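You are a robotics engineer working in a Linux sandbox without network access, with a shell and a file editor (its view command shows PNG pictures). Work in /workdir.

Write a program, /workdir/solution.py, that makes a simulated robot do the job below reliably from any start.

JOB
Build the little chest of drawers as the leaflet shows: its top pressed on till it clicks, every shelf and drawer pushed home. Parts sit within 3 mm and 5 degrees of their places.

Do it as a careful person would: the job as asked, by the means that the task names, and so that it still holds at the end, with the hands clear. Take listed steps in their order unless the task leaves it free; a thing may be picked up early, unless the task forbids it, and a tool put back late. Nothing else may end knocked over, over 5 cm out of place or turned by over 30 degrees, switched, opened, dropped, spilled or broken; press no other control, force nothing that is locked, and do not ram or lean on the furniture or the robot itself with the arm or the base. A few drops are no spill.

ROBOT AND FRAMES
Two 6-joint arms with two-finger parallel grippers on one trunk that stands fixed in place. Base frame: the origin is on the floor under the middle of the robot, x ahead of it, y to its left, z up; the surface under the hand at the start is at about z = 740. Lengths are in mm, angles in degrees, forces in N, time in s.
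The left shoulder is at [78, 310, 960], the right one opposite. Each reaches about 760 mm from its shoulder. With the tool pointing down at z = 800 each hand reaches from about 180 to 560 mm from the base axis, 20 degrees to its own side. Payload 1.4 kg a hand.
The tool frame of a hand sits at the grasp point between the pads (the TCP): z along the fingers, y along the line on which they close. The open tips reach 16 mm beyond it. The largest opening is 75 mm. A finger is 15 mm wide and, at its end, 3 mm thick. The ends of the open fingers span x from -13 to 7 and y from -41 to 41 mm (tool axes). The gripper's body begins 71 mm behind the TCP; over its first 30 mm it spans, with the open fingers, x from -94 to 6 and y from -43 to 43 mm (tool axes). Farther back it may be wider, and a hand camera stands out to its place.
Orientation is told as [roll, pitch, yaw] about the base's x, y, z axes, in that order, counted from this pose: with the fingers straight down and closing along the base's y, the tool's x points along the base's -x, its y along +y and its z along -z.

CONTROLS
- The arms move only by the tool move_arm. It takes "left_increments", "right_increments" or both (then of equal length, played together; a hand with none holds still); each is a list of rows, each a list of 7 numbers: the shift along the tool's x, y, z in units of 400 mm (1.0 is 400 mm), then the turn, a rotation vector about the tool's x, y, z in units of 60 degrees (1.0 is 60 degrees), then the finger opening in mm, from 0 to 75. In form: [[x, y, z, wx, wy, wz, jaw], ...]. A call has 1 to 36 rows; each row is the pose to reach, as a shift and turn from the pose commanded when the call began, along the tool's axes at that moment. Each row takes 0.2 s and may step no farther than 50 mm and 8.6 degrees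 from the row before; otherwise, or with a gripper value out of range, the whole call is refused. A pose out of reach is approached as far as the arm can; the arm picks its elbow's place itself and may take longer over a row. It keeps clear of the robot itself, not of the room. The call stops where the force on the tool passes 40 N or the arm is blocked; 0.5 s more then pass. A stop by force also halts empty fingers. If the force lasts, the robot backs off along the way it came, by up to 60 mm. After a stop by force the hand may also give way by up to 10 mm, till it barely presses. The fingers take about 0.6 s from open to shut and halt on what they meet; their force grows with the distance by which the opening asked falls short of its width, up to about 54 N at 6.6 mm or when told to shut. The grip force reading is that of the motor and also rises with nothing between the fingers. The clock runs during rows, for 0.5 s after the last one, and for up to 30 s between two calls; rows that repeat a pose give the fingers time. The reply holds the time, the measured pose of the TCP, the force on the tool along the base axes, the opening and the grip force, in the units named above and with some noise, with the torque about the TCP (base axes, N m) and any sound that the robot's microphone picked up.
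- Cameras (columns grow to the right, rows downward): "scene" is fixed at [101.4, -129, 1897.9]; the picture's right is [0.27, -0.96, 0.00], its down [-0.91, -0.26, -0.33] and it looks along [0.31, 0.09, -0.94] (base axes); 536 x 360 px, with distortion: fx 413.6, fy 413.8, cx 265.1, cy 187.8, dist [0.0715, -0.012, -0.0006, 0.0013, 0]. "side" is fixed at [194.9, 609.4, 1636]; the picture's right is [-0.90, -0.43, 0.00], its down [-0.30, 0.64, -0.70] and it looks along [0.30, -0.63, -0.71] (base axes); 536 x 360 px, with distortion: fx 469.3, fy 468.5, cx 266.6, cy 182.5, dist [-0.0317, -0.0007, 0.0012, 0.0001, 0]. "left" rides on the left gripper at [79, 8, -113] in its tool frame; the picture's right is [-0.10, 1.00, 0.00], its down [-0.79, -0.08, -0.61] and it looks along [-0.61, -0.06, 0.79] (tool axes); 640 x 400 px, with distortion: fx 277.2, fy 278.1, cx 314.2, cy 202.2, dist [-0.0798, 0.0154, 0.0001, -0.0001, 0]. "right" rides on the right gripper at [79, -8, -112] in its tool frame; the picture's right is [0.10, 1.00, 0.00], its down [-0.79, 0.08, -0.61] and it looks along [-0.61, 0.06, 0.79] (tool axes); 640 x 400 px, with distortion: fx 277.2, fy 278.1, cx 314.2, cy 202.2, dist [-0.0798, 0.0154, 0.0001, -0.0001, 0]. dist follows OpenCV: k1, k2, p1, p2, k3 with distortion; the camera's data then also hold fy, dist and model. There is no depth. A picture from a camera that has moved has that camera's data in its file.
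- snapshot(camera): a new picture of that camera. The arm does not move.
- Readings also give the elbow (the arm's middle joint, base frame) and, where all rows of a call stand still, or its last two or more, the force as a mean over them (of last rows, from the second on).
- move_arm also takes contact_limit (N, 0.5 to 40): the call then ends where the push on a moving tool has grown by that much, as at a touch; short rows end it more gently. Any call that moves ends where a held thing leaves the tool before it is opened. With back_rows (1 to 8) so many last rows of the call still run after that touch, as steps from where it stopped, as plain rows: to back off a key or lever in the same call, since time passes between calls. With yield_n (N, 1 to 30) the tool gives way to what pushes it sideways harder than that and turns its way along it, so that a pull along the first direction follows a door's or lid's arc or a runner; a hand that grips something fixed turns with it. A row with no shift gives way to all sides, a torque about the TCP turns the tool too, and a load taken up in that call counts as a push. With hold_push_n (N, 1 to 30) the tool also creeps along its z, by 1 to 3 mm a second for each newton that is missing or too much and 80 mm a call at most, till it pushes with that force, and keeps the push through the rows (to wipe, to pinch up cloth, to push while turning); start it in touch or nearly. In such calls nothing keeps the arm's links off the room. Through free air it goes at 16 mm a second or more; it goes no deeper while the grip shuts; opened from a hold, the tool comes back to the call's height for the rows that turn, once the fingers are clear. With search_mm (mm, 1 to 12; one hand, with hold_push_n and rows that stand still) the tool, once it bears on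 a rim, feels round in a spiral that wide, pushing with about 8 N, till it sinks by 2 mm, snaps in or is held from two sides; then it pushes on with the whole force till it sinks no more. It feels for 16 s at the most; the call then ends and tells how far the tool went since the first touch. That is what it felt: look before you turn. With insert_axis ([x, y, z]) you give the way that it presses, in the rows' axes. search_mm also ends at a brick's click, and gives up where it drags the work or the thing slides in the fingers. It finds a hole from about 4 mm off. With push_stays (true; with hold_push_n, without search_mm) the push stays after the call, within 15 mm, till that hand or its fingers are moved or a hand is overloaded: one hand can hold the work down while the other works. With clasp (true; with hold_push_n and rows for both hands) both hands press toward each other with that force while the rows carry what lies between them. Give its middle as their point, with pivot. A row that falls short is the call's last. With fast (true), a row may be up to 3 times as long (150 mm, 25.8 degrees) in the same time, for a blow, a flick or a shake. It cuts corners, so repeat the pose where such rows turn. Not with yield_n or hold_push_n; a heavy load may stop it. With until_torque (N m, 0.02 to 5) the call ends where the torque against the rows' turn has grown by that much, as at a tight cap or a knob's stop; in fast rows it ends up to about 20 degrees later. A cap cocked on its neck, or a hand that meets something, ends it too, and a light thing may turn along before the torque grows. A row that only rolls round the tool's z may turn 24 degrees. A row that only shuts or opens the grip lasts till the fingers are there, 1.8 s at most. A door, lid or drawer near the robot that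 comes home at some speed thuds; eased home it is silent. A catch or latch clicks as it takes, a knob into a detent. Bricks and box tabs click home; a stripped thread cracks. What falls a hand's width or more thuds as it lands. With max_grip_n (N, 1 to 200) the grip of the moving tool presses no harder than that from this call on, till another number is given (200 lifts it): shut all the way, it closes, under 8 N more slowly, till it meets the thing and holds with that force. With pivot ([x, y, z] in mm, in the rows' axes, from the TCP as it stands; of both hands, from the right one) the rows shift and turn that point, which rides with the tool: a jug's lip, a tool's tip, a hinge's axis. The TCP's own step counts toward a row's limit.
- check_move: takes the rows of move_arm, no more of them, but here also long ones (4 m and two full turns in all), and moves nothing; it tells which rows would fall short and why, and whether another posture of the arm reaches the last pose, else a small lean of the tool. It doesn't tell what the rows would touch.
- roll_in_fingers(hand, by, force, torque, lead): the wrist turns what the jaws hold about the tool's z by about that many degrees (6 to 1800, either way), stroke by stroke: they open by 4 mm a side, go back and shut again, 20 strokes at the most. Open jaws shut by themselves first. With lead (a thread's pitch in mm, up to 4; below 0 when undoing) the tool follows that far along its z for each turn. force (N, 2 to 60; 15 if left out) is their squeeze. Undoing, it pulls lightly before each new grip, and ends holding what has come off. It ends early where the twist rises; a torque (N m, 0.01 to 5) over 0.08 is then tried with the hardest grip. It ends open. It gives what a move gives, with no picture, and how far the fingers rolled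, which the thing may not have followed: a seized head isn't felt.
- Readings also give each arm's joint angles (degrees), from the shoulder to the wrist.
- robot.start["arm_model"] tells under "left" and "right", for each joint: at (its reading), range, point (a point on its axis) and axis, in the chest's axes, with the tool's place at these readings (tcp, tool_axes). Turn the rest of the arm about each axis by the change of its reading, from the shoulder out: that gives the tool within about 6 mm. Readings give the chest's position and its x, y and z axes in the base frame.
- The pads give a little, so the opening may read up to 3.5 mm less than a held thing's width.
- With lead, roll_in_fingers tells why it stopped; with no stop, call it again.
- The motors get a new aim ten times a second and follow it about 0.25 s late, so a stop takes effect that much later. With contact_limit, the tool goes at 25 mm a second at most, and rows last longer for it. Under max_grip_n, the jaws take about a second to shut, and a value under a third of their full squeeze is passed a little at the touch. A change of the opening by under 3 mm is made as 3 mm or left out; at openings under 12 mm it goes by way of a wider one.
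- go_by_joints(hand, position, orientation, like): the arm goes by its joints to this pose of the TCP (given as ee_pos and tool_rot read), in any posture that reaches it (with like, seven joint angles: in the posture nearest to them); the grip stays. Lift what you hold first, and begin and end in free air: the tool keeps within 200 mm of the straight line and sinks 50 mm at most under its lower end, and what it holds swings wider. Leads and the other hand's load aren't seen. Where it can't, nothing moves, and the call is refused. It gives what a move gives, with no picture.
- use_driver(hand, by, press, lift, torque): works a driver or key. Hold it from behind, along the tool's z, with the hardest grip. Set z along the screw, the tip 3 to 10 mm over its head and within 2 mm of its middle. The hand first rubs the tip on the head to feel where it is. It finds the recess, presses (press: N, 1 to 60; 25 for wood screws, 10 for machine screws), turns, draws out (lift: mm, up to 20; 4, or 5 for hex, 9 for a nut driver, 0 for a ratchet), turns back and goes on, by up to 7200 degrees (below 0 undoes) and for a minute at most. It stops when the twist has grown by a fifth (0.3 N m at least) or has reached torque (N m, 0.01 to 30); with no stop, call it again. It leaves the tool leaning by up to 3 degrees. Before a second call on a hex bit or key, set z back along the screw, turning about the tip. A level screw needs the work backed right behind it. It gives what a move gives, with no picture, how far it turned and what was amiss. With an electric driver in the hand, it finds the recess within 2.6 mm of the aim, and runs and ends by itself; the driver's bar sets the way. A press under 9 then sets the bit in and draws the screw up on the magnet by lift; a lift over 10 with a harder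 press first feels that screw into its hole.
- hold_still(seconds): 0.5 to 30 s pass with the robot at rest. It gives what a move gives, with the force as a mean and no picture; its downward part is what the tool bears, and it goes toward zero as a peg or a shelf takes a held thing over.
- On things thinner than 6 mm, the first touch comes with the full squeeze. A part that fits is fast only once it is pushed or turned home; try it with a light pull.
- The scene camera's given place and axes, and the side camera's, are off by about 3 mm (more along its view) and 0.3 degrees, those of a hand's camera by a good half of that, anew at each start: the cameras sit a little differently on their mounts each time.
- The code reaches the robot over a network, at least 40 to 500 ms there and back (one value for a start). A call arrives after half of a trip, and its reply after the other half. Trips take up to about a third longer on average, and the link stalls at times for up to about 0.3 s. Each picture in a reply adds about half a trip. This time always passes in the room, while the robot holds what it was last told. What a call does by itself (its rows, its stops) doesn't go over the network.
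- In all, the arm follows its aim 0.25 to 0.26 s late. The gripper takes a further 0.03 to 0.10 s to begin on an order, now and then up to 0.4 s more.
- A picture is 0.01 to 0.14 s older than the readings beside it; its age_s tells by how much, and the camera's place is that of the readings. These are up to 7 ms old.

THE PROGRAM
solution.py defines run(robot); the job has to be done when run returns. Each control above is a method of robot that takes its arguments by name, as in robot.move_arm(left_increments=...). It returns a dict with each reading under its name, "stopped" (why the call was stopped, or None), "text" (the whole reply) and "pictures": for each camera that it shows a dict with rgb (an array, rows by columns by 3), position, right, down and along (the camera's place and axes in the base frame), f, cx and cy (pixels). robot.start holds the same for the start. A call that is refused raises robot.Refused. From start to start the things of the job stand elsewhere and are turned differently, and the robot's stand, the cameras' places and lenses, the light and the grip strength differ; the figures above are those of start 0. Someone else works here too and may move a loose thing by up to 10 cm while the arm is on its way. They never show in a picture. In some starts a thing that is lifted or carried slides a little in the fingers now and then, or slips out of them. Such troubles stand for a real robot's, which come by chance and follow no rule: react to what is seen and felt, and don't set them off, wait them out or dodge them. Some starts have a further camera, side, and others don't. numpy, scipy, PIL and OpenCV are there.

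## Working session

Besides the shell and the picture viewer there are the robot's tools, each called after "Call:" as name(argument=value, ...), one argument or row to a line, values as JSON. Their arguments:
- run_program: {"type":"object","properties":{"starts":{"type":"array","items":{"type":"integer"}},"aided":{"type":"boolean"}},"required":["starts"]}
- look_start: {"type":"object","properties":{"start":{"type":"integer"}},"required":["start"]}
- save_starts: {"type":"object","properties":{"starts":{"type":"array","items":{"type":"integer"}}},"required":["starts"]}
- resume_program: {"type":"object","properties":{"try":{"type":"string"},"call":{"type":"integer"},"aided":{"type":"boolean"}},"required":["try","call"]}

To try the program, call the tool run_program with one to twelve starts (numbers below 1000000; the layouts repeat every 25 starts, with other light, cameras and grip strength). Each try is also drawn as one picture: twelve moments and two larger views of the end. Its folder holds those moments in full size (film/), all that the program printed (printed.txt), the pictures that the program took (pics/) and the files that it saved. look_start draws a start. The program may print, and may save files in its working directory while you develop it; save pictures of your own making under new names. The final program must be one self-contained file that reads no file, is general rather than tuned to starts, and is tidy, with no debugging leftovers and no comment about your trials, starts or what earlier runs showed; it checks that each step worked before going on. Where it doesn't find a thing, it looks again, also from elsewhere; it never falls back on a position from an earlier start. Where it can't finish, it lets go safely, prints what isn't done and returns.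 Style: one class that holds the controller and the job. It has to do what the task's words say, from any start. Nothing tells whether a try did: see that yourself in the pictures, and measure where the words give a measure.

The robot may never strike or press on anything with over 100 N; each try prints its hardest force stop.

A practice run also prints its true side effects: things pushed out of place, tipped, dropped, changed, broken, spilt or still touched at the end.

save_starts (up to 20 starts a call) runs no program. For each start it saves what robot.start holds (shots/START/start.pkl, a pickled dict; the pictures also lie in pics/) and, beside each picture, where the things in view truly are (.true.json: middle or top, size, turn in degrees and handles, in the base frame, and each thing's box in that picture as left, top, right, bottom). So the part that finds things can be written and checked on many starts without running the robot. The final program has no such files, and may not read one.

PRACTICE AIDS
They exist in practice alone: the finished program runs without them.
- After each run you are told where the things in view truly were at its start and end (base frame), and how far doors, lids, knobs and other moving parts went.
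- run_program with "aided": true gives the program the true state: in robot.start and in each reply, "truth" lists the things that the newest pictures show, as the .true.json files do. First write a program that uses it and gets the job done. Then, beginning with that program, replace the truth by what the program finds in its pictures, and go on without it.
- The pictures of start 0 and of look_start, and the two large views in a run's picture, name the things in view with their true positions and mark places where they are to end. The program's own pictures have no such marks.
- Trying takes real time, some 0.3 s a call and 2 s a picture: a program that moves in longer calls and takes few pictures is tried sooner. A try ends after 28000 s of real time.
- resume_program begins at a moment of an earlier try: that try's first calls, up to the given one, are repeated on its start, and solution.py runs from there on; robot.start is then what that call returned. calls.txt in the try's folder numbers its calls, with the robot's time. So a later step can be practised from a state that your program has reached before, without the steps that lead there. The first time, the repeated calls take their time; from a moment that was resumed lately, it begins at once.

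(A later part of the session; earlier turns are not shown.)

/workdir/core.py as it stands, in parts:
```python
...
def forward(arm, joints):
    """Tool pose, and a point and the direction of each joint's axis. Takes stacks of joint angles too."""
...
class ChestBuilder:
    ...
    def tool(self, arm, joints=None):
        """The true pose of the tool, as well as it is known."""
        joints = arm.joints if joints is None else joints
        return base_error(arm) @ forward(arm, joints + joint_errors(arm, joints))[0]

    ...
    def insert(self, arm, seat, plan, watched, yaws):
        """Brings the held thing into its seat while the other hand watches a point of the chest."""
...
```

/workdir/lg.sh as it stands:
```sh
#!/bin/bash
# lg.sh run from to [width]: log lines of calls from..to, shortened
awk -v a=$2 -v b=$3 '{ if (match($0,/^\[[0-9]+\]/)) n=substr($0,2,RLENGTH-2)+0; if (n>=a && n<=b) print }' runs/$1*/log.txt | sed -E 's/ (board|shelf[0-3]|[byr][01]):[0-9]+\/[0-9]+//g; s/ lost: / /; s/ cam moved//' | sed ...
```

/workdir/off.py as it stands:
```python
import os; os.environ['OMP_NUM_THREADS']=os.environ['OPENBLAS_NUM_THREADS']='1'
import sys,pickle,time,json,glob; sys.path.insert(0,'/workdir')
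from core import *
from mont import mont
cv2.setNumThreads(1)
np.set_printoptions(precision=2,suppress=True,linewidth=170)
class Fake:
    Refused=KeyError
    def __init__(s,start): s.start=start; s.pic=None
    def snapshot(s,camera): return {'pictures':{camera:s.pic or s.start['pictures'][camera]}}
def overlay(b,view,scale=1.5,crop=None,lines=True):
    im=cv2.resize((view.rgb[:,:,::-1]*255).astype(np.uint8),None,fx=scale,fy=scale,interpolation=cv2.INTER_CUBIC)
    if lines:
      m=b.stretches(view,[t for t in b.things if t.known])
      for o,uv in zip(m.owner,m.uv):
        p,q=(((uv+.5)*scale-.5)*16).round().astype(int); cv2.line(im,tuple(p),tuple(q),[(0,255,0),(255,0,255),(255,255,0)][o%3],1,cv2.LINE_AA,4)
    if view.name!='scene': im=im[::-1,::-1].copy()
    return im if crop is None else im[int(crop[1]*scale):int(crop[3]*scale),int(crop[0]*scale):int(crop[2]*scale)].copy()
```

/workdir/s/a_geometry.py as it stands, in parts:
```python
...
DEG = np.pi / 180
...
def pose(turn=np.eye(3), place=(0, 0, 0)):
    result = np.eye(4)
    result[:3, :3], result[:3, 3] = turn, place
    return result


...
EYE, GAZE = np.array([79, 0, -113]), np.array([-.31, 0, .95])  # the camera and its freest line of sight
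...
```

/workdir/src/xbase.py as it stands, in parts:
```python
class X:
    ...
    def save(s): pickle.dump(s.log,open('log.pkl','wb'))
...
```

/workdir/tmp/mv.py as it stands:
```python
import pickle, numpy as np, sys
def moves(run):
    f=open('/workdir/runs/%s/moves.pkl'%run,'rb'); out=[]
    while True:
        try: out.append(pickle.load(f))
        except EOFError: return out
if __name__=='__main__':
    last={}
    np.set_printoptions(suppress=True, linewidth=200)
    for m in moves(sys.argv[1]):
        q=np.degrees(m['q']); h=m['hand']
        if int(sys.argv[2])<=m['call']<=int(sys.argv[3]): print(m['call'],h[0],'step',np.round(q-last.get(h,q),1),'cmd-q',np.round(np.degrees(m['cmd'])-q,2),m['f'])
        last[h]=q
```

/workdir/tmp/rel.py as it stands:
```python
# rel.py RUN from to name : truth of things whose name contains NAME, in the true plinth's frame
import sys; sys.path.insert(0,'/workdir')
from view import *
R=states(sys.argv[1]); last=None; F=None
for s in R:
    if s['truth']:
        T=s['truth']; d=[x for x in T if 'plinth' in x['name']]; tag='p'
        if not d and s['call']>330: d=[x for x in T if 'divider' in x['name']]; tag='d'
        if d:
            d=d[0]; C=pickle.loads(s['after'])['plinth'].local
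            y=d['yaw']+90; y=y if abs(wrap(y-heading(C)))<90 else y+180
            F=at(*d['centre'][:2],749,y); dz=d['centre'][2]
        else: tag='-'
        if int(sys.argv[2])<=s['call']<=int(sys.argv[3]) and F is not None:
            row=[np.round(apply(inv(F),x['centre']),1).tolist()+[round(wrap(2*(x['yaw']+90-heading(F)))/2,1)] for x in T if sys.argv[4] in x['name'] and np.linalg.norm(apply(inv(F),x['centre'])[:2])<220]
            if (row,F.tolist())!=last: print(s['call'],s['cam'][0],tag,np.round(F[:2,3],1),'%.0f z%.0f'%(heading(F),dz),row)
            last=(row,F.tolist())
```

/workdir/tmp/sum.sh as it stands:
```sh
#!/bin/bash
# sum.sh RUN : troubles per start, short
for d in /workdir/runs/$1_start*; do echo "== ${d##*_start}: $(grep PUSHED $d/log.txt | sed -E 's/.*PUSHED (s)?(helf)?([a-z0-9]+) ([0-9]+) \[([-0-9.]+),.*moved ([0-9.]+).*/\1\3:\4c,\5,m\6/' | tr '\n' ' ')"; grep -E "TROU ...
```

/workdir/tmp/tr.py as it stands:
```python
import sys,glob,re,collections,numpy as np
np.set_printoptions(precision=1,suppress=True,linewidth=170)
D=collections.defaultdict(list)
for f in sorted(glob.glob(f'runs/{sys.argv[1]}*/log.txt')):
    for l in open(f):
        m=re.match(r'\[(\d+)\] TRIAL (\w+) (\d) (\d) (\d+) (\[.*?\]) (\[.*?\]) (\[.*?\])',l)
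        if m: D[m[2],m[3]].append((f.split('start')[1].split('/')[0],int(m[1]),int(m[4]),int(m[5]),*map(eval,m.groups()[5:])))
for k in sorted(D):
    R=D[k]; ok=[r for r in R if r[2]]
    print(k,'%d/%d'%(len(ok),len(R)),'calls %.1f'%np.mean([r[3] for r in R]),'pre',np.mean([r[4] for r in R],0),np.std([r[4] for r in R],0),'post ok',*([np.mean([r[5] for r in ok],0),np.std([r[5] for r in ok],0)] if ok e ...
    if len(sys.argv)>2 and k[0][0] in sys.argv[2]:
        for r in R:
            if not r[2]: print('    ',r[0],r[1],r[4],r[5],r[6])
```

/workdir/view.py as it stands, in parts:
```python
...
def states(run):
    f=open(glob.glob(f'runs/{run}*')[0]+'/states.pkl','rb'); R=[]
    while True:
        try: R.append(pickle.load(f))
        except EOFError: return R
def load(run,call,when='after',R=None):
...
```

Call:
run_program(
  starts=[1009,1011,1012,1013,1014,1016],
  aided=true,
)

```text
start 1009: the program ran to its end; ended at 1390 s after 640 calls; force stops 0; side effects: chest blue1 is still touched; picture: runs/023_start1009/film.png
truly, at the start (base frame, mm): chest side middle [506.0, 278.0, 833.0], turned -90.0 degrees; chest divider middle [500.0, 234.0, 833.0], turned -90.0 degrees; chest side middle [506.0, 190.0, 833.0], turned -90.0 degrees; chest back panel middle [500.0, 317.0, 820.0], turned 0.0 degrees; chest shelf middle [325.0, 300.0, 761.0], turned -90.0 degrees; chest shelf middle [325.0, 214.0, 761.0], turned -90.0 degrees; chest shelf middle [325.0, 128.0, 761.0], turned -90.0 degrees; chest shelf middle [325.0, 42.0, 761.0], turned -90.0 degrees; blue screw drawer middle [299.0, -419.0, 768.0], turned 93.0 degrees; blue screw drawer middle [492.0, -260.0, 768.0], turned -90.0 degrees; yellow screw drawer middle [324.0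, -179.0, 768.0], turned 42.0 degrees; yellow screw drawer middle [384.0, -530.0, 768.0], turned -47.0 degrees; red screw drawer middle [493.0, -345.0, 768.0], turned -90.0 degrees; red screw drawer middle [322.0, -336.0, 768.0], turned 93.0 degrees; chest top middle [495.0, 77.0, 771.0], turned 0.0 degrees; chest parts board middle [415.0, -100.0, 755.0], turned -90.0 degrees
truly, at the end (base frame, mm): chest side middle [554.0, -61.0, 835.0], turned -134.0 degrees; chest divider middle [503.0, -104.0, 835.0], turned -135.0 degrees; chest side middle [461.0, -155.0, 835.0], turned -135.0 degrees; chest back panel middle [548.0, -148.0, 838.0], turned -134.0 degrees; chest shelf middle [528.0, -81.0, 861.0], turned -134.0 degrees; chest shelf middle [481.0, -128.0, 861.0], turned -134.0 degrees; chest shelf middle [527.0, -81.0, 815.0], turned -135.0 degrees; chest shelf middle [480.0, -128.0, 815.0], turned -135.0 degrees; blue screw drawer middle [300.0, -419.0, 768.0], turned 93.0 degrees; blue screw drawer middle [182.0, 432.0, 974.0], turned -67.0 degrees; yellow screw drawer middle [324.0, -179.0, 768.0], turned 42.0 degrees; yellow screw drawer middle [384.0, -530.0, 768.0], turned -48.0 degrees; red screw drawer middle [493.0, -345.0, 768.0], turned -90.0 degrees; red screw drawer middle [323.0, -336.0, 768.0], turned 93.0 degrees; chest top middle [503.0, -104.0, 926.0], turned 46.0 degrees; hinge box middle [310.0, -735.0, 748.0], turned -6.0 degrees
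Not done: slide a blue drawer in, and all that follows.

start 1011: the program ran to its end; ended at 2042 s after 862 calls; force stops 0; side effects: none; picture: runs/023_start1011/film.png
truly, at the start (base frame, mm): chest side middle [556.0, 278.0, 833.0], turned -90.0 degrees; chest divider middle [550.0, 234.0, 833.0], turned -90.0 degrees; chest side middle [556.0, 190.0, 833.0], turned -90.0 degrees; chest back panel middle [550.0, 317.0, 820.0], turned 0.0 degrees; chest shelf middle [375.0, 300.0, 761.0], turned -90.0 degrees; chest shelf middle [375.0, 214.0, 761.0], turned -90.0 degrees; chest shelf middle [375.0, 128.0, 761.0], turned -90.0 degrees; chest shelf middle [375.0, 42.0, 761.0], turned -90.0 degrees; blue screw drawer middle [364.0, -351.0, 768.0], turned 71.0 degrees; blue screw drawer middle [542.0, -260.0, 768.0], turned -90.0 degrees; yellow screw drawer middle [371.0, -157.0, 768.0], turned 37.0 degrees; yellow screw drawer middle [515.0, -454.0, 768.0], turned -153.0 degrees; red screw drawer middle [543.0, -345.0, 768.0], turned -90.0 degrees; red screw drawer middle [352.0, -512.0, 768.0], turned 93.0 degrees; chest top middle [545.0, 77.0, 771.0], turned 0.0 degrees; chest parts board middle [465.0, -100.0, 755.0], turned -90.0 degrees
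truly, at the end (base frame, mm): chest side middle [599.0, -73.0, 835.0], turned -143.0 degrees; chest divider middle [543.0, -109.0, 835.0], turned -142.0 degrees; chest side middle [494.0, -153.0, 835.0], turned -143.0 degrees; chest back panel middle [581.0, -158.0, 838.0], turned -143.0 degrees; chest shelf middle [570.0, -89.0, 861.0], turned -143.0 degrees; chest shelf middle [517.0, -129.0, 861.0], turned -143.0 degrees; chest shelf middle [570.0, -89.0, 815.0], turned -143.0 degrees; chest shelf middle [517.0, -129.0, 815.0], turned -143.0 degrees; blue screw drawer middle [566.0, -83.0, 792.0], turned -143.0 degrees; blue screw drawer middle [513.0, -123.0, 792.0], turned -143.0 degrees; yellow screw drawer middle [566.0, -83.0, 837.0], turned -143.0 degrees; yellow screw drawer middle [513.0, -124.0, 837.0], turned -143.0 degrees; red screw drawer middle [513.0, -124.0, 883.0], turned -142.0 degrees; red screw drawer middle [566.0, -84.0, 883.0], turned -143.0 degrees; chest top middle [543.0, -108.0, 926.0], turned 37.0 degrees; hinge box middle [360.0, -735.0, 748.0], turned -6.0 degrees

start 1012: the program ran to its end; ended at 1812 s after 809 calls; force stops 0; side effects: none; picture: runs/023_start1012/film.png
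truly, at the start (base frame, mm): chest side middle [556.0, 178.0, 833.0], turned -90.0 degrees; chest divider middle [550.0, 134.0, 833.0], turned -90.0 degrees; chest side middle [556.0, 90.0, 833.0], turned -90.0 degrees; chest back panel middle [550.0, 217.0, 820.0], turned 0.0 degrees; chest shelf middle [375.0, 200.0, 761.0], turned -90.0 degrees; chest shelf middle [375.0, 114.0, 761.0], turned -90.0 degrees; chest shelf middle [375.0, 28.0, 761.0], turned -90.0 degrees; chest shelf middle [375.0, -58.0, 761.0], turned -90.0 degrees; blue screw drawer middle [344.0, -581.0, 768.0], turned 76.0 degrees; blue screw drawer middle [542.0, -360.0, 768.0], turned -90.0 degrees; yellow screw drawer middle [339.0, -188.0, 768.0], turned 42.0 degrees; yellow screw drawer middle [551.0, -605.0, 768.0], turned -106.0 degrees; red screw drawer middle [543.0, -445.0, 768.0], turned -90.0 degrees; red screw drawer middle [320.0, -386.0, 768.0], turned 31.0 degrees; chest top middle [556.0, -30.0, 771.0], turned -170.0 degrees; hinge box middle [360.0, -835.0, 748.0], turned -6.0 degrees
truly, at the end (base frame, mm): chest side middle [589.0, -92.0, 835.0], turned -139.0 degrees; chest divider middle [535.0, -130.0, 835.0], turned -139.0 degrees; chest side middle [489.0, -178.0, 835.0], turned -139.0 degrees; chest back panel middle [576.0, -177.0, 838.0], turned -139.0 degrees; chest shelf middle [560.0, -110.0, 861.0], turned -139.0 degrees; chest shelf middle [511.0, -153.0, 861.0], turned -139.0 degrees; chest shelf middle [560.0, -110.0, 815.0], turned -139.0 degrees; chest shelf middle [510.0, -152.0, 815.0], turned -139.0 degrees; blue screw drawer middle [506.0, -147.0, 792.0], turned -139.0 degrees; blue screw drawer middle [556.0, -104.0, 792.0], turned -139.0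 degrees; yellow screw drawer middle [556.0, -104.0, 837.0], turned -139.0 degrees; yellow screw drawer middle [506.0, -147.0, 837.0], turned -139.0 degrees; red screw drawer middle [557.0, -104.0, 883.0], turned -139.0 degrees; red screw drawer middle [507.0, -147.0, 883.0], turned -139.0 degrees; chest top middle [535.0, -130.0, 926.0], turned -139.0 degrees

start 1013: the program ran to its end; ended at 1917 s after 864 calls; force stops 0; side effects: none; picture: runs/023_start1013/film.png
truly, at the start (base frame, mm): chest side middle [556.0, 178.0, 833.0], turned -90.0 degrees; chest divider middle [550.0, 134.0, 833.0], turned -90.0 degrees; chest side middle [556.0, 90.0, 833.0], turned -90.0 degrees; chest back panel middle [550.0, 217.0, 820.0], turned 0.0 degrees; chest shelf middle [375.0, 200.0, 761.0], turned -90.0 degrees; chest shelf middle [375.0, 114.0, 761.0], turned -90.0 degrees; chest shelf middle [375.0, 28.0, 761.0], turned -90.0 degrees; chest shelf middle [375.0, -58.0, 761.0], turned -90.0 degrees; blue screw drawer middle [323.0, -558.0, 768.0], turned -141.0 degrees; blue screw drawer middle [542.0, -360.0, 768.0], turned -90.0 degrees; yellow screw drawer middle [353.0, -193.0, 768.0], turned 49.0 degrees; yellow screw drawer middle [554.0, -606.0, 768.0], turned -21.0 degrees; red screw drawer middle [543.0, -445.0, 768.0], turned -90.0 degrees; red screw drawer middle [383.0, -445.0, 768.0], turned -90.0 degrees; chest top middle [545.0, -23.0, 771.0], turned 0.0 degrees; chest parts board middle [465.0, -200.0, 755.0], turned -90.0 degrees
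truly, at the end (base frame, mm): chest side middle [592.0, -89.0, 835.0], turned -140.0 degrees; chest divider middle [537.0, -127.0, 835.0], turned -140.0 degrees; chest side middle [490.0, -173.0, 835.0], turned -140.0 degrees; chest back panel middle [577.0, -175.0, 838.0], turned -140.0 degrees; chest shelf middle [563.0, -107.0, 861.0], turned -141.0 degrees; chest shelf middle [512.0, -149.0, 861.0], turned -140.0 degrees; chest shelf middle [563.0, -107.0, 815.0], turned -141.0 degrees; chest shelf middle [512.0, -149.0, 815.0], turned -140.0 degrees; blue screw drawer middle [559.0, -101.0, 792.0], turned -140.0 degrees; blue screw drawer middle [508.0, -143.0, 792.0], turned -140.0 degrees; yellow screw drawer middle [508.0, -143.0, 837.0], turned -140.0 degrees; yellow screw drawer middle [559.0, -101.0, 837.0], turned -140.0 degrees; red screw drawer middle [559.0, -101.0, 883.0], turned -140.0 degrees; red screw drawer middle [508.0, -143.0, 883.0], turned -140.0 degrees; chest top middle [537.0, -126.0, 926.0], turned 40.0 degrees

start 1014: the program ran to its end; ended at 427 s after 185 calls; force stops 0; side effects: chest left is still touched; picture: runs/023_start1014/film.png
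truly, at the start (base frame, mm): chest side middle [556.0, 178.0, 833.0], turned -90.0 degrees; chest divider middle [550.0, 134.0, 833.0], turned -90.0 degrees; chest side middle [556.0, 90.0, 833.0], turned -90.0 degrees; chest back panel middle [550.0, 217.0, 820.0], turned 0.0 degrees; chest shelf middle [375.0, 200.0, 761.0], turned -90.0 degrees; chest shelf middle [375.0, 114.0, 761.0], turned -90.0 degrees; chest shelf middle [375.0, 28.0, 761.0], turned -90.0 degrees; chest shelf middle [375.0, -58.0, 761.0], turned -90.0 degrees; blue screw drawer middle [389.0, -576.0, 768.0], turned -69.0 degrees; blue screw drawer middle [355.0, -179.0, 768.0], turned -6.0 degrees; yellow screw drawer middle [364.0, -337.0, 768.0], turned 170.0 degrees; yellow screw drawer middle [542.0, -560.0, 768.0], turned -36.0 degrees; red screw drawer middle [556.0, -363.0, 768.0], turned 61.0 degrees; red screw drawer middle [383.0, -445.0, 768.0], turned -90.0 degrees; chest top middle [545.0, -23.0, 771.0], turned 0.0 degrees; chest parts board middle [465.0, -200.0, 755.0], turned -90.0 degrees
truly, at the end (base frame, mm): chest side middle [556.0, 179.0, 846.0], turned -89.0 degrees; chest divider middle [516.0, -122.0, 835.0], turned -130.0 degrees; chest side middle [478.0, -177.0, 835.0], turned -131.0 degrees; chest back panel middle [550.0, 216.0, 820.0], turned 0.0 degrees; chest shelf middle [375.0, 200.0, 761.0], turned -90.0 degrees; chest shelf middle [375.0, 114.0, 761.0], turned -90.0 degrees; chest shelf middle [375.0, 28.0, 761.0], turned -90.0 degrees; chest shelf middle [375.0, -58.0, 761.0], turned -90.0 degrees; blue screw drawer middle [389.0, -576.0, 768.0], turned -69.0 degrees; blue screw drawer middle [355.0, -180.0, 768.0], turned -6.0 degrees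; yellow screw drawer middle [364.0, -337.0, 768.0], turned 170.0 degrees; yellow screw drawer middle [542.0, -560.0, 768.0], turned -36.0 degrees; red screw drawer middle [555.0, -363.0, 768.0], turned 61.0 degrees; red screw drawer middle [382.0, -445.0, 768.0], turned -90.0 degrees; chest top middle [371.0, 73.0, 786.0], turned 0.0 degrees; chest plinth middle [516.0, -122.0, 761.0], turned -130.0 degrees
Not done: stand the left side, and all that follows.
While clearing the left hand, something holds the left arm up.
While clearing the left hand, something holds the left arm up.
While clearing the left hand, something holds the left arm up.

start 1016: the program ran to its end; ended at 2075 s after 881 calls; force stops 0; side effects: none; picture: runs/023_start1016/film.png
truly, at the start (base frame, mm): chest side middle [556.0, 228.0, 833.0], turned -90.0 degrees; chest divider middle [550.0, 184.0, 833.0], turned -90.0 degrees; chest side middle [556.0, 140.0, 833.0], turned -90.0 degrees; chest back panel middle [550.0, 267.0, 820.0], turned 0.0 degrees; chest shelf middle [375.0, 250.0, 761.0], turned -90.0 degrees; chest shelf middle [375.0, 164.0, 761.0], turned -90.0 degrees; chest shelf middle [375.0, 78.0, 761.0], turned -90.0 degrees; chest shelf middle [375.0, -8.0, 761.0], turned -90.0 degrees; blue screw drawer middle [332.0, -493.0, 768.0], turned -69.0 degrees; blue screw drawer middle [542.0, -310.0, 768.0], turned -90.0 degrees; yellow screw drawer middle [336.0, -170.0, 768.0], turned -114.0 degrees; yellow screw drawer middle [564.0, -546.0, 768.0], turned 167.0 degrees; red screw drawer middle [543.0, -395.0, 768.0], turned -90.0 degrees; red screw drawer middle [395.0, -323.0, 768.0], turned 57.0 degrees; chest top middle [545.0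, 27.0, 771.0], turned 0.0 degrees; chest parts board middle [465.0, -150.0, 755.0], turned -90.0 degrees
truly, at the end (base frame, mm): chest side middle [587.0, -112.0, 835.0], turned -140.0 degrees; chest divider middle [533.0, -150.0, 835.0], turned -140.0 degrees; chest side middle [487.0, -197.0, 835.0], turned -140.0 degrees; chest back panel middle [573.0, -197.0, 838.0], turned -140.0 degrees; chest shelf middle [559.0, -130.0, 861.0], turned -140.0 degrees; chest shelf middle [508.0, -172.0, 861.0], turned -140.0 degrees; chest shelf middle [558.0, -129.0, 815.0], turned -140.0 degrees; chest shelf middle [508.0, -172.0, 815.0], turned -140.0 degrees; blue screw drawer middle [555.0, -124.0, 792.0], turned -140.0 degrees; blue screw drawer middle [504.0, -166.0, 792.0], turned -140.0 degrees; yellow screw drawer middle [504.0, -166.0, 837.0], turned -140.0 degrees; yellow screw drawer middle [554.0, -124.0, 837.0], turned -140.0 degrees; red screw drawer middle [504.0, -166.0, 883.0], turned -140.0 degrees; red screw drawer middle [555.0, -124.0, 883.0], turned -140.0 degrees; chest top middle [533.0, -150.0, 926.0], turned 40.0 degrees
Not done: slide a red drawer in, and all that follows.
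```

```bash
cd /workdir && ls runs/023_start1011 | grep -v ck_; tmp/sum.sh 023; python tmp/tr.py 023 | cut -c1-130; grep -A22 "STEP check the" runs/023_start101[123]/log.txt | grep offset | awk '{printf "%s %s ", $3,$4} END{print ""}'
```

```text
calls.txt
film
film.png
log.txt
moves.pkl
pics
printed.txt
solution.py
states.pkl
== 1009: s0:14c,1.4,m0.7 s1:15c,-0.4,m1.1 s2:12c,1.4,m0.9 s3:12c,0.9,m1.0 
[486] a blue drawer : drawer slipped out of the fingers
[519] a blue drawer : drawer is not to be found + + + +
== 1011: s0:16c,1.2,m0.6 s1:17c,-0.4,m2.2 s2:14c,1.5,m0.7 s3:13c,0.6,m0.2 b0:12c,2.0,m1.3 b1:13c,1.7,m0.7 y0:13c,2.2,m1.6 y1:12c,1.0,m0.7 r0:13c,-0.3,m0.3 r1:13c,1.2,m0.6 r1:8c,0.8,m0.5 r1:9c,1.1,m0.2 r1:9c,0.8,m0.9 r1:9c,0.9,m0.2 r1:8c,1.6,m0.9 
[802] a red drawer : drawer is not home + + + +
== 1012: s0:17c,1.4,m2.6 s1:16c,-0.6,m0.7 s2:13c,1.7,m2.1 s3:14c,0.8,m0.2 b0:12c,2.1,m0.7 b1:12c,2.2,m1.4 y0:12c,0.1,m1.2 y1:13c,1.0,m0.6 r0:12c,0.2,m0.9 r1:13c,1.6,m0.4 
== 1013: s0:17c,1.4,m1.0 s1:14c,-0.8,m0.7 s2:12c,1.0,m0.4 s3:15c,0.9,m1.9 b0:13c,2.1,m1.8 b1:15c,2.1,m0.3 y0:12c,0.2,m0.1 y1:13c,1.2,m0.2 r0:12c,0.2,m1.2 r1:12c,1.7,m0.7 
[308] a wood shelf : shelf slipped out of the fingers
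== 1014: 
[142] stand the left side something holds the left arm up + + + + +
== 1016: s0:19c,1.5,m1.0 s1:18c,1.7,m1.3 s2:14c,2.2,m0.7 s3:14c,0.9,m1.1 b0:13c,2.1,m2.0 b1:13c,1.6,m1.6 y0:13c,2.0,m0.3 y1:12c,0.7,m0.4 r0:12c,1.8,m0.4 r1:13c,1.0,m0.4 r1:9c,1.1,m0.2 r1:8c,1.3,m0.2 r1:8c,1.1,m0.4 r1:9c,1.2,m0.5 r1:8c,1.0,m0.2 
[557] a yellow drawer in something holds the left arm up + + +
[827] a red drawer : drawer is not home + + + + +
('B', '0') 5/5 calls 9.4 pre [0. 0. 0.] [0. 0. 0.] post ok [2.3 0.6 1.8] [0.4 0.9 1. ]
('Db', '0') 8/8 calls 11.9 pre [0. 0. 0.] [0. 0. 0.] post ok [-0.9  0.2  0.9] [0.9 0.9 0.6]
('Dr', '0') 8/8 calls 12.8 pre [0. 0. 0.] [0. 0. 0.] post ok [-0.2  0.1  0.3] [1.4 0.6 0.8]
('Dy', '0') 8/8 calls 14.2 pre [0. 0. 0.] [0. 0. 0.] post ok [ 0.5 -0.3  0.8] [1.5 0.5 0.6]
('S', '0') 21/22 calls 11.6 pre [0. 0. 0.] [0. 0. 0.] post ok [-0.7  0.   0.4] [1.9 0.4 0.5]
('T', '0') 5/5 calls 8.0 pre [0. 0. 0.] [0. 0. 0.] post ok [ 0.4 -0.2  2.1] [0.2 0.1 0.6]
('U', '0') 17/20 calls 9.8 pre [0. 0. 0.] [0. 0. 0.] post ok [ 0.4 -0.7  4.9] [0.7 0.7 2.3]
shelf0 [-0.0, shelf1 [-0.0, shelf2 [0.0, shelf3 [0.0, b0 [0.0, b1 [0.0, y0 [3.0, y1 [0.0, r0 [2.5, r1 [0.0, shelf0 [0.0, shelf1 [0.0, shelf2 [0.0, shelf3 [0.0, b0 [0.0, b1 [0.0, y0 [0.0, y1 [0.0, r0 [0.0, r1 [0.0, shelf0 [0.0, shelf1 [0.0, shelf2 [0.0, shelf3 [0.0, b0 [0.0, b1 [0.0, y0 [-0.0, y1 [-0.0, r0 [1.7, r1 [0.0, 
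```

```bash
cd /workdir && ./lg.sh 023_start1014 128 146 150; python tmp/mv.py 023_start1014 134 146; echo; ./lg.sh 023_start1016 545 566 150;  python tmp/mv.py 023_start1016 552 566
```

```text
[128] look r  0.1 0.03 top:144/77 right:76/64 divid:48/50 left:17/45 0.1s
[128]   support divid 0.67
[128]   offset divid [0.4, 0.3, 0.2]
[128] CHECKPOINT s5 real 150 wait 101 cpu 26
[128] STEP stand the left side
[128] grip l left 0 15.00 [553.5, 172.9, 771.1] -0.25
[128] route r 2 [170.0, -460.0, 1010.0] 0.1s
[129] route l 3 [462.6, 172.9, 880.5] 0.1s
[131] look l  0.7 0.28 plint:43/83 top:44/78 divid:17/74 left:63/78 back:42/33 0.1s
[132] settle l 1 err [0.4, 1.3, -0.1] [-0.1, -0.2, 0.4]
[133] look l  1.1 0.09 plint:35/85 top:40/88 left:89/84 back:43/26 0.1s
[135] settle l 2 err [1.2, 0.2, 0.8] [-0.1, -0.2, 0.1]
[136] jaw l 0 11.50 55.40
[137] route l 2 [541.6, -43.5, 895.6] 0.1s
[139] look l  1.3 0.25 plint:52/70 right:179/63 divid:172/58 left:63/62 0.1s
[139] route r 2 [494.3, -160.7, 982.2] 0.1s
[141] look r  1.5 0.17 top:121/76 right:90/54 divid:73/51 left:99/19 back:22/48 0.4s
[142] TROUBLE stand the left side something holds the left arm up
[142] route r 2 [170.0, -460.0, 1010.0] 0.1s
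[143] route l 2 [541.6, -43.1, 895.2] 0.1s
[145] look l  2.3 0.30 plint:52/65 right:177/62 divid:179/44 left:63/63 0.2s
[145] route r 2 [494.2, -160.7, 982.2] 0.1s
134 l step [-1.1  7.2 -4.9 -2.6 -1.4 -1.1] cmd-q [-0.13 -0.26  0.06 -0.18  0.03 -0.  ] [-0.3, -0.1, -0.7]
135 l step [-0.2 -0.1  0.1 -0.   0.1 -0. ] cmd-q [-0.01 -0.23  0.13 -0.14 -0.02  0.01] [-1.4, 0.3, 0.2]
136 l step [ 0.  -0.  -0.   0.   0.1  0.1] cmd-q [-0.02 -0.23  0.15 -0.19 -0.1  -0.07] [-1.7, 0.4, 0.9]
137 l step [-0.2 -6.2 -3.4  8.1  0.1 -0.3] cmd-q [-0.15 -1.36 -1.31  0.56 -0.13  0.07] [1.1, -0.1, -4.3]
138 l step [ 13.4  25.8 -47.9  26.1 -21.1 -21.2] cmd-q [ 1.09  0.25 -0.66 -1.33 -2.3   0.61] [-6.0, 6.9, -2.6]
140 r step [ 67.   29.2 -14.2 -49.  -18.4   8.9] cmd-q [-0.13  0.61 -0.86  0.13 -0.49  0.01] [-5.2, -2.2, -1.5]
142 l step [ 0.5  0.4  2.9 -4.8  1.3  0.1] cmd-q [ 0.69  0.36 -0.04 -1.08 -2.8   1.55] [-0.2, 2.1, 1.2]
143 r step [-66.6 -29.4  14.4  48.7  18.5  -8.6] cmd-q [-0.45 -0.54  0.59  0.44  0.59 -0.31] [2.7, -1.2, 1.5]
144 l step [ 0.   0.  -2.2  3.5 -0.2  0.2] cmd-q [ 0.77 -1.8  -1.38  0.14 -3.03  1.69] [1.0, 2.0, -4.5]
146 r step [ 66.5  29.4 -14.8 -48.  -18.2   8.4] cmd-q [ 0.02  0.6  -0.46 -0.62 -0.75  0.12] [-4.4, -1.4, -1.8]

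[545]   touch -34.4 [-34.3, 0.8, 6.6] seen -54.2
[546] look r  0.5 0.07 plint:40/78 top:67/59 right:62/62 divid:21/59 left:10/58 0.1s
[546]   touch -34.6 [-34.5, 1.1, 6.7] seen -32.3
[547]   touch -14.3 [-14.3, -0.1, 2.2] seen -32.3
[548] look r  0.2 0.03 plint:42/79 top:66/60 right:62/61 divid:21/58 left:10/59 0.1s
[548]   touch -14.1 [-14.1, -0.1, 2.2] seen -11.9
[549]   touch 2.0 [1.7, -0.5, -3.9] seen -11.9
[550] look r  0.1 0.02 plint:41/77 top:66/61 right:63/60 divid:21/53 left:10/61 0.1s
[550]   touch 0.6 [0.3, -0.7, -3.9] seen 2.0
[552] look l  1.1 0.05 plint:48/75 right:23/79 divid:7/60 left:6/95 0.1s
[553] look r  0.0 0.01 plint:46/78 top:66/59 right:64/58 divid:21/61 left:13/69 0.1s
[553]   support b1 0.63
[553] PUSHED b1 13 [1.6, -0.1, 0.1] chest moved 1.6 0.2
[553] CHECKPOINT s14 real 594 wait 501 cpu 69
[553] STEP slide a yellow drawer in
[553] grip l y0 2 11.64 [344.0, -170.1, 748.6] -24.15
[553] route r 2 [170.0, -460.0, 1010.0] 0.1s
[554] route l 4 [343.9, -170.0, 839.6] 1.1s
[556] look l  0.3 0.19 plint:46/81 top:18/69 right:9/83 divid:13/73 left:37/80 0.1s
[557] TROUBLE slide a yellow drawer in something holds the left arm up
[557] grip l y0 2 11.55 [344.0, -170.0, 748.6] -24.07
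[557] route l 2 [344.0, -169.9, 839.6] 0.1s
[559] look l  0.9 0.09 plint:42/82 top:17/61 right:9/83 divid:13/73 left:36/81 0.1s
[560] settle l 1 err [2.3, -2.8, 15.6] [-0.3, -1.8, 0.2]
[561] look l  1.1 0.17 plint:41/83 top:21/55 right:8/88 divid:12/79 left:39/83 0.1s
[562] TROUBLE slide a yellow drawer in something holds the left arm up
[562] grip l y0 2 11.51 [344.1, -169.9, 748.5] -24.06
[562] route l 2 [344.1, -169.8, 839.5] 0.1s
[564] look l  0.5 0.10 plint:40/79 top:26/68 right:7/87 divid:10/85 left:40/80 0.1s
[565] settle l 1 err [2.3, -3.9, 14.2] [-0.5, -2.1, 0.3]
[566] look l  0.8 0.18 plint:41/79 top:21/47 right:8/86 divid:12/81 left:39/82 0.1s
554 r step [-62.1  -5.3 -22.   62.2  13.5  -7.2] cmd-q [-0.83 -0.07 -1.05  0.38  0.52 -1.4 ] [0.5, 2.3, -2.8]
555 l step [ 25.3  17.3 -70.8  93.1  26.5  40.6] cmd-q [ 0.22  0.3   0.86 -0.24  0.5   0.56] [-6.2, 14.8, -1.2]
557 l step [ 0.4 -0.5  4.6 -6.   2.2  0.5] cmd-q [-0.25  1.2   1.24  0.01 -2.23 -0.1 ] [-5.7, 9.9, 2.4]
558 l step [-0.3 -0.1 -3.8  5.7 -2.   0. ] cmd-q [-0.39  0.44 -0.16  0.32 -0.77 -0.13] [1.6, -3.9, 0.8]
560 l step [ 0.2  0.2  3.7 -4.2  1.4  0.1] cmd-q [-0.52  1.13  1.32 -1.41 -1.72 -0.25] [0.8, -6.0, 3.6]
562 l step [ 0.7 -0.   2.8 -4.7  4.1  0.9] cmd-q [-1.41  3.96  2.57 -2.8  -6.9  -1.19] [-6.0, 0.7, 11.6]
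563 l step [-1.1  1.1 -6.1  8.3 -6.5 -0.8] cmd-q [-0.71  0.48  0.16  0.4  -0.89 -0.94] [-6.6, 7.7, 0.3]
565 l step [ 0.5 -1.1  3.7 -4.2  2.6 -0.1] cmd-q [-0.91  1.77  1.68 -1.43 -2.88 -0.44] [-2.5, 0.9, 5.4]
```

```bash
cd /workdir && python view.py 023_start1014 2 1 139a 141a && cp tmp/a.png tmp/b.png && python view.py 023_start1016 2 1 556a 561a && python -c "
from PIL import Image
a,b=Image.open('tmp/b.png'),Image.open('tmp/a.png'); c=Image.new('RGB',(a.width,a.height+b.height)); c.paste(a,(0,0)); c.paste(b,(0,a.height)); c.save('tmp/a.png')"; python tmp/rel.py 023_start1014 130 146 'side' | sed 's/np.float64//g' | cut -c1-150;  python tmp/rel.py 023_start1016 550 580 'yellow' | sed 's/np.float64//g' | cut -c1-150
```

```text
131 l p [ 524. -119.] -45 z761 [[7.1, -66.5, 86.0, (0.0)]]
139 l p [ 524. -119.] -45 z761 [[-21.9, 87.0, 96.0, (2.0)], [7.1, -66.5, 86.0, (0.0)]]
141 r p [ 524. -120.] -44 z761 [[-21.1, 88.1, 96.0, (1.0)], [5.2, -65.9, 86.0, (-1.0)]]
145 l p [ 522. -120.] -44 z761 [[-17.6, 87.3, 89.0, (2.0)], [6.6, -65.9, 86.0, (0.0)]]
550 r d [ 529. -147.] -50 z835 [[-106.4, -162.6, 19.0, (26.0)]]
559 l d [ 530. -148.] -50 z835 [[-107.8, -162.8, 19.0, (26.0)]]
569 l d [ 531. -148.] -50 z835 [[-108.5, -163.5, 19.0, (26.0)]]
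```

View /workdir/tmp/a.png

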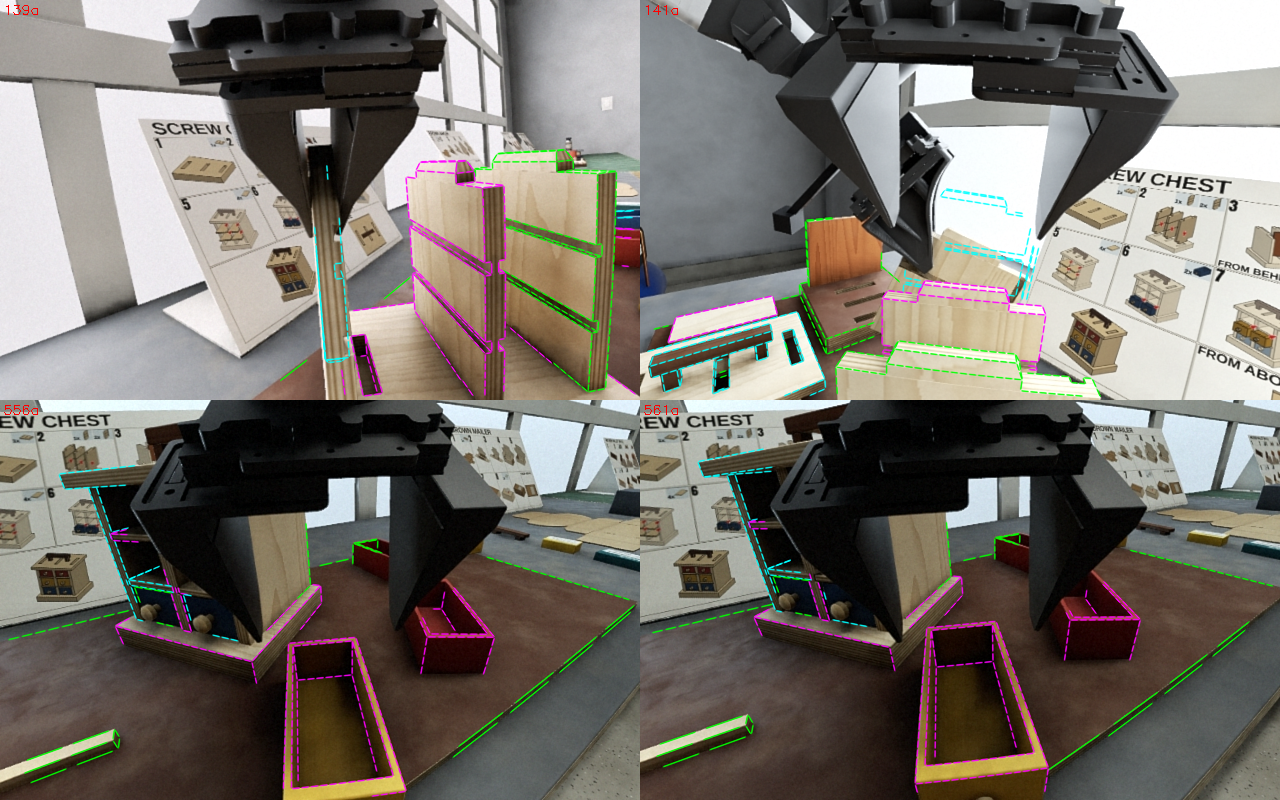

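```bash
cd /workdir && python - <<'E'
from view import *
np.set_printoptions(suppress=True,precision=1)
R=states('023_start1016')
for c in (556,559,561,564,566):
    b,v,s=load('023_start1016',c,R=R); a=b.left
    print(c,'eye true',(b.tool(a)@pose(place=EYE))[:3,3],'read',(forward(a,a.joints)[0]@pose(place=EYE))[:3,3],'tcp',b.tool(a)[:3,3],a.joints/DEG)
print([ (x['name'],x['centre']) for x in s['truth'] if 'yellow' in x['name']], b.drawers[2].local[:3,3])
R=states('023_start1014')
for s in R:
    if 130<=s['call']<=160 and s['truth']:
        print(s['call'],[(x['centre'],x['yaw'],x['tilt']) for x in s['truth'] if 'side' in x['name'] and x['centre'][1]>-150])
E
./lg.sh 023_start1016 567 590 110 | grep "grip\|TROUB\|settle"; grep "^\[1[3-9][0-9]\] look" runs/023_start1014/log.txt | grep -o " left:[0-9/]*" | tr '\n' ' '
```

```text
556 eye true [ 237.7 -122.1  910.2] read [ 234.1 -130.   914.3] tcp [ 347.  -172.1  842.7] [ 61.4  59.9  45.4  52.2 104.9  33.9]
559 eye true [ 233.9 -123.2  910.6] read [ 232.4 -130.   915.1] tcp [ 343.4 -172.9  843.3] [ 61.6  59.5  46.1  52.1 105.1  34.4]
561 eye true [ 234.  -123.8  892.3] read [ 232.1 -131.1  896.3] tcp [ 345.5 -172.5  827.4] [ 61.8  59.6  49.8  47.9 106.5  34.5]
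564 eye true [ 233.2 -123.4  900.8] read [ 231.8 -130.2  905. ] tcp [ 341.3 -172.8  830.9] [ 61.4  60.5  46.7  51.2 104.   34.7]
566 eye true [ 234.3 -124.9  890.8] read [ 232.2 -132.4  894.2] tcp [ 346.2 -173.7  826.6] [ 61.9  59.7  49.9  47.3 106.6  34.6]
[('yellow screw drawer', [336.0, -170.0, 768.0]), ('yellow screw drawer', [564.0, -546.0, 768.0])] [ 344.2 -169.8  748.4]
131 [([556.0, 178.0, 833.0], -90.0, 0)]
133 [([556.0, 178.0, 833.0], -90.0, 0)]
139 [([570.0, -42.0, 845.0], -133.0, 22)]
141 [([570.0, -42.0, 845.0], -133.0, 22)]
145 [([570.0, -45.0, 838.0], -132.0, 22)]
147 [([569.0, -45.0, 839.0], -132.0, 22)]
151 [([567.0, -44.0, 839.0], -132.0, 22)]
153 [([567.0, -45.0, 840.0], -132.0, 22)]
157 [([565.0, -44.0, 837.0], -131.0, 22)]
159 [([565.0, -44.0, 838.0], -131.0, 22)]
[567] TROUBLE slide a yellow drawer in something holds the left arm up
[567] grip l y0 2 11.50 [344.2, -169.8, 748.4] -24.05
[570] TROUBLE slide a yellow drawer in something holds the left arm up
[571] grip l y0 2 11.50 [344.1, -169.8, 748.4] -24.05
[574] settle l 1 err [-0.3, 4.7, -15.0] [0.8, 1.5, -0.2]
[577] settle l 2 err [1.0, 2.7, -4.3] [0.2, 0.4, -0.0]
[582] settle l 1 err [-1.5, 0.7, 0.1] [0.0, -0.0, -0.1]
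[587] grip l y0 0 15.00 [378.0, 17.5, 756.7] -35.01
[590] settle l 1 err [-1.1, -0.3, 1.1] [-0.0, 0.0, -0.1]
 left:63/78  left:89/84  left:63/62  left:99/19  left:63/63  left:93/18  left:63/64  left:102/23  left:63/63  left:97/25  left:63/63  left:90/16  left:63/63  left:93/13  left:63/50  left:63/53  left:63/50 
```

View /workdir/runs/023_start1009/film.png

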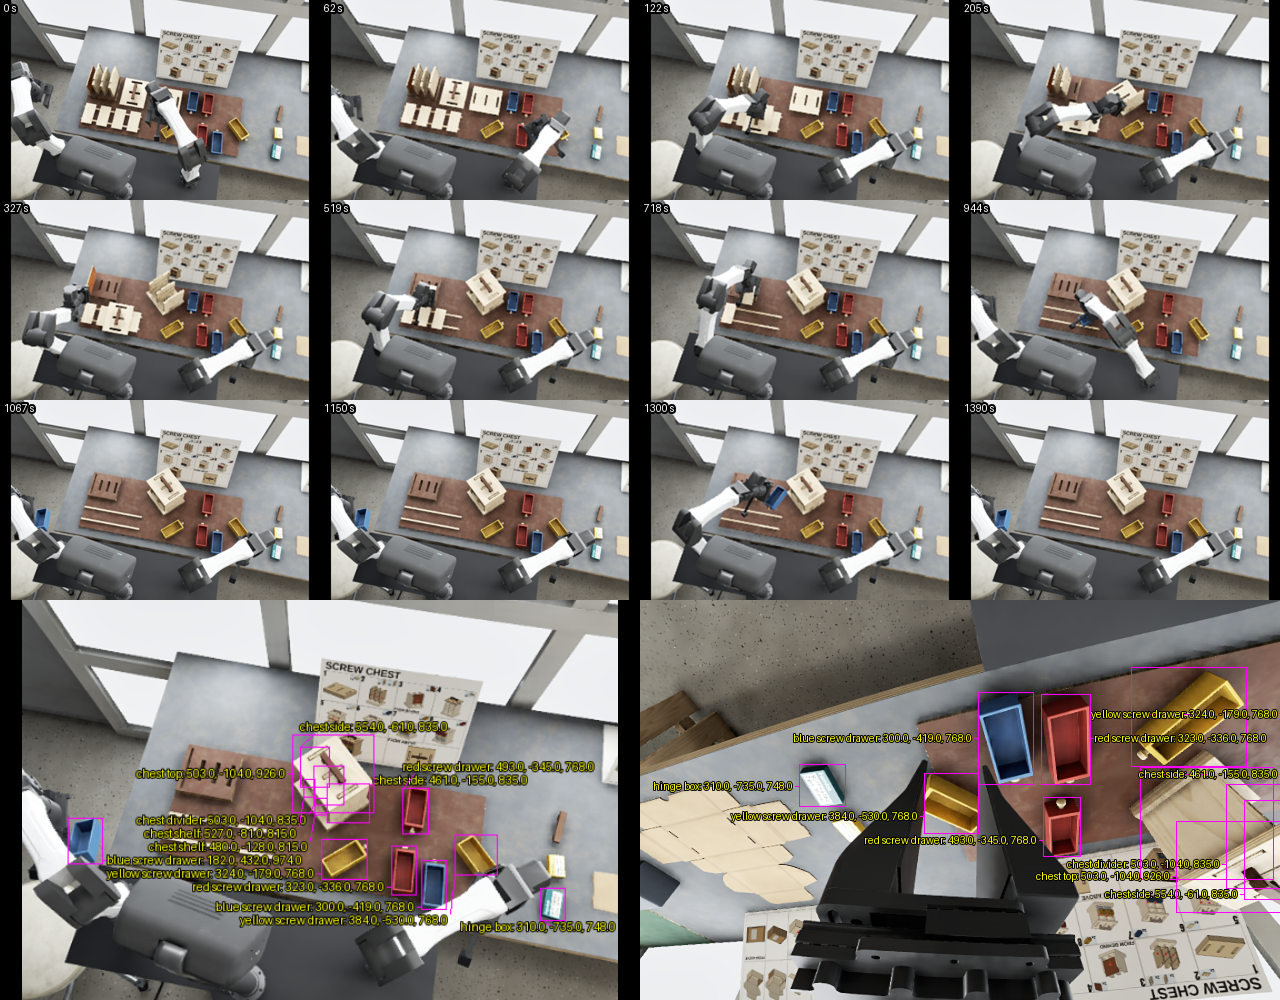

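```bash
cd /workdir && ./lg.sh 023_start1009 478 489 260; ./lg.sh 023_start1013 300 316 260 | grep -v "look\|route\|settle";  ./lg.sh 021_start35 736 750 260 | grep -v "look\|route\|settle"; python - <<'E'
from view import *
import sys; sys.path.insert(0,'tmp')
from mv import moves
for run,a,z,n in (('023_start1009',478,500,'blue'),('023_start1013',300,320,'shelf'),('021_start35',736,756,'yellow')):
    print(run,[(m['call'],m['gap'],m['grip']) for m in moves(run) if a<=m['call']<=z and m['hand']=='left'][:9]); last=None
    for s in states(run):
        if a<=s['call']<=z and s['truth']:
            r=[(x['centre'],x['yaw'],x['tilt']) for x in s['truth'] if n in x['name']]
            if r!=last: print('  ',s['call'],r)
            last=r
E
```

```text
[478] route l 2 [303.1, 102.1, 845.0] 0.1s
[480] look l  0.7 0.07 plint:18/85 top:21/64 right:35/50 divid:32/61 left:32/63 back:4/43 0.1s
[481] settle l 1 err [-0.1, -0.2, 0.2] [0.1, 0.0, -0.2]
[482] look l  0.6 0.14 plint:19/50 right:29/45 divid:27/64 left:22/71 0.1s
[483] settle l 1 err [0.2, -0.1, 0.6] [-0.2, -0.2, 0.0]
[484] jaw l 0 51.70 51.00
[485] route l 2 [341.5, 30.8, 808.4] 0.1s
[486] STOPPED left stopped in row 6 (left hand): the held thing left the tool; the commanded pose is now the measured one
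[486] TEXT ['stopped in row 6 (left hand): the held thing left the tool; the commanded pose is now the measured one']
[486] TROUBLE slide a blue drawer in the drawer slipped out of the fingers
[488] route l 2 [170.0, 460.0, 1010.0] 0.1s
[306] jaw l 0 58.90 57.90
[308] STOPPED left stopped in row 13 (left hand): the held thing left the tool; the commanded pose is now the measured one
[308] TEXT ['stopped in row 13 (left hand): the held thing left the tool; the commanded pose is now the measured one']
[308] TROUBLE slide a wood shelf in the shelf slipped out of the fingers
[313] search shelf1 True [433.0, 25.7, 758.0] -40.73
[313] grip l shelf1 0 15.00 [433.0, 25.7, 758.0] -40.73
[740] jaw l 0 51.40 59.30
[742] STOPPED left stopped in row 5 (left hand): the held thing left the tool; the commanded pose is now the measured one
[742] TEXT ['stopped in row 5 (left hand): the held thing left the tool; the commanded pose is now the measured one']
[742] TROUBLE slide a yellow drawer in the drawer slipped out of the fingers
[748] search y0 True [355.1, 65.8, 749.0] -50.07
[748] grip l y0 0 15.00 [355.1, 65.8, 749.0] -50.07
023_start1009 [(479, 72.2, 0.1), (481, 72.2, 0.0), (483, 72.2, 0.0), (484, 51.7, 51.0), (485, 51.7, 50.8), (486, 2.8, 50.7), (487, 2.6, 50.8), (489, 2.5, 51.3)]
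   480 [([300.0, -419.0, 768.0], 93.0, 0), ([329.0, 69.0, 777.0], -135.0, 0)]
   494 [([300.0, -419.0, 768.0], 93.0, 0), ([185.0, 436.0, 974.0], -68.0, 22)]
   496 [([300.0, -419.0, 768.0], 93.0, 0), ([185.0, 435.0, 974.0], -68.0, 22)]
   500 [([300.0, -419.0, 768.0], 93.0, 0), ([185.0, 435.0, 975.0], -68.0, 22)]
023_start1013 [(301, 73.3, 0.1), (303, 73.3, 0.1), (305, 73.3, 0.1), (306, 58.9, 57.9), (307, 58.9, 58.1), (308, 0.0, 44.6), (309, 0.0, 44.6), (312, 0.0, 44.9), (314, 74.1, 0.0)]
   302 [([375.0, 200.0, 761.0], -90.0, 0), ([375.0, 114.0, 761.0], -90.0, 0), ([375.0, 28.0, 761.0], -90.0, 0), ([508.0, -143.0, 815.0], -140.0, 0)]
   315 [([375.0, 200.0, 761.0], -90.0, 0), ([375.0, 114.0, 761.0], -90.0, 0), ([424.0, 22.0, 760.0], -129.0, 7), ([508.0, -143.0, 815.0], -140.0, 0)]
021_start35 [(736, 71.8, 0.0), (738, 71.8, 0.2), (739, 71.8, 0.0), (740, 51.4, 59.3), (741, 51.4, 58.5), (742, 0.0, 45.7), (743, 0.0, 45.3), (747, 0.0, 45.3), (749, 72.2, 0.1)]
   737 [([319.0, -163.0, 768.0], 17.0, 0), ([329.0, 124.0, 777.0], -136.0, 0)]
   750 [([319.0, -163.0, 768.0], 17.0, 0), ([350.0, 82.0, 776.0], -141.0, 10)]
```

```bash
cd /workdir && grep -A8 "STEP check the" runs/023_start1012/log.txt | cut -c1-250; grep -B4 "^\[802\] PUSHED" runs/023_start1011/log.txt | cut -c1-250; python view.py 023_start1011 2 1 801a 802a && cp tmp/a.png tmp/b.png && python view.py 023_start1012 2 1 $(grep -A8 "STEP check the" runs/023_start1012/log.txt | grep look | sed -E 's/^\[([0-9]+)\].*/\1a/') && python -c "
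from PIL import Image
a,b=Image.open('tmp/b.png'),Image.open('tmp/a.png'); c=Image.new('RGB',(a.width,a.height+b.height)); c.paste(a,(0,0)); c.paste(b,(0,a.height)); c.save('tmp/a.png')"
```

```text
[802] STEP check the chest
[802] route r 2 [170.0, -460.0, 1010.0] 0.1s
[803] route l 3 [486.1, 40.2, 951.4] 0.1s
[805] look l  cam moved 2.7 0.33 board:15/80 plint:39/58 top:111/45 right:27/46 divid:35/49 left:44/78 lost: 0.2s
[805] route l 2 [170.0, 460.0, 1010.0] 0.1s
[806] route r 3 [380.8, -67.1, 951.1] 0.1s
[808] look r  cam moved 0.2 0.04 board:109/68 plint:32/63 top:108/59 right:49/68 divid:33/66 left:21/65 lost: 0.1s
[808]   offset shelf0 [0.0, 0.0, 0.0]
[808]   offset shelf1 [0.0, 0.0, 0.0]
[799]   touch 3.0 [3.0, 0.7, 2.1] seen 3.4
[801] look l  cam moved 1.0 0.06 board:16/81 plint:34/77 top:31/35 right:49/72 divid:39/67 left:39/93 shelf0:21/78 shelf1:22/36 shelf2:12/62 shelf3:16/53 b0:38/72 b1:39/52 y0:14/75 y1:19/82 r0:17/66 r1:5/6 lost: 0.1s
[802] look r  cam moved 0.1 0.01 board:86/78 plint:7/95 top:206/61 right:27/70 divid:12/69 left:9/65 shelf1:2/83 y0:1/94 r0:4/41 lost: 0.1s
[802]   support r1 0.06
[802] PUSHED r1 13 [1.2, -0.0, -0.1] chest moved 0.6 0.1
```

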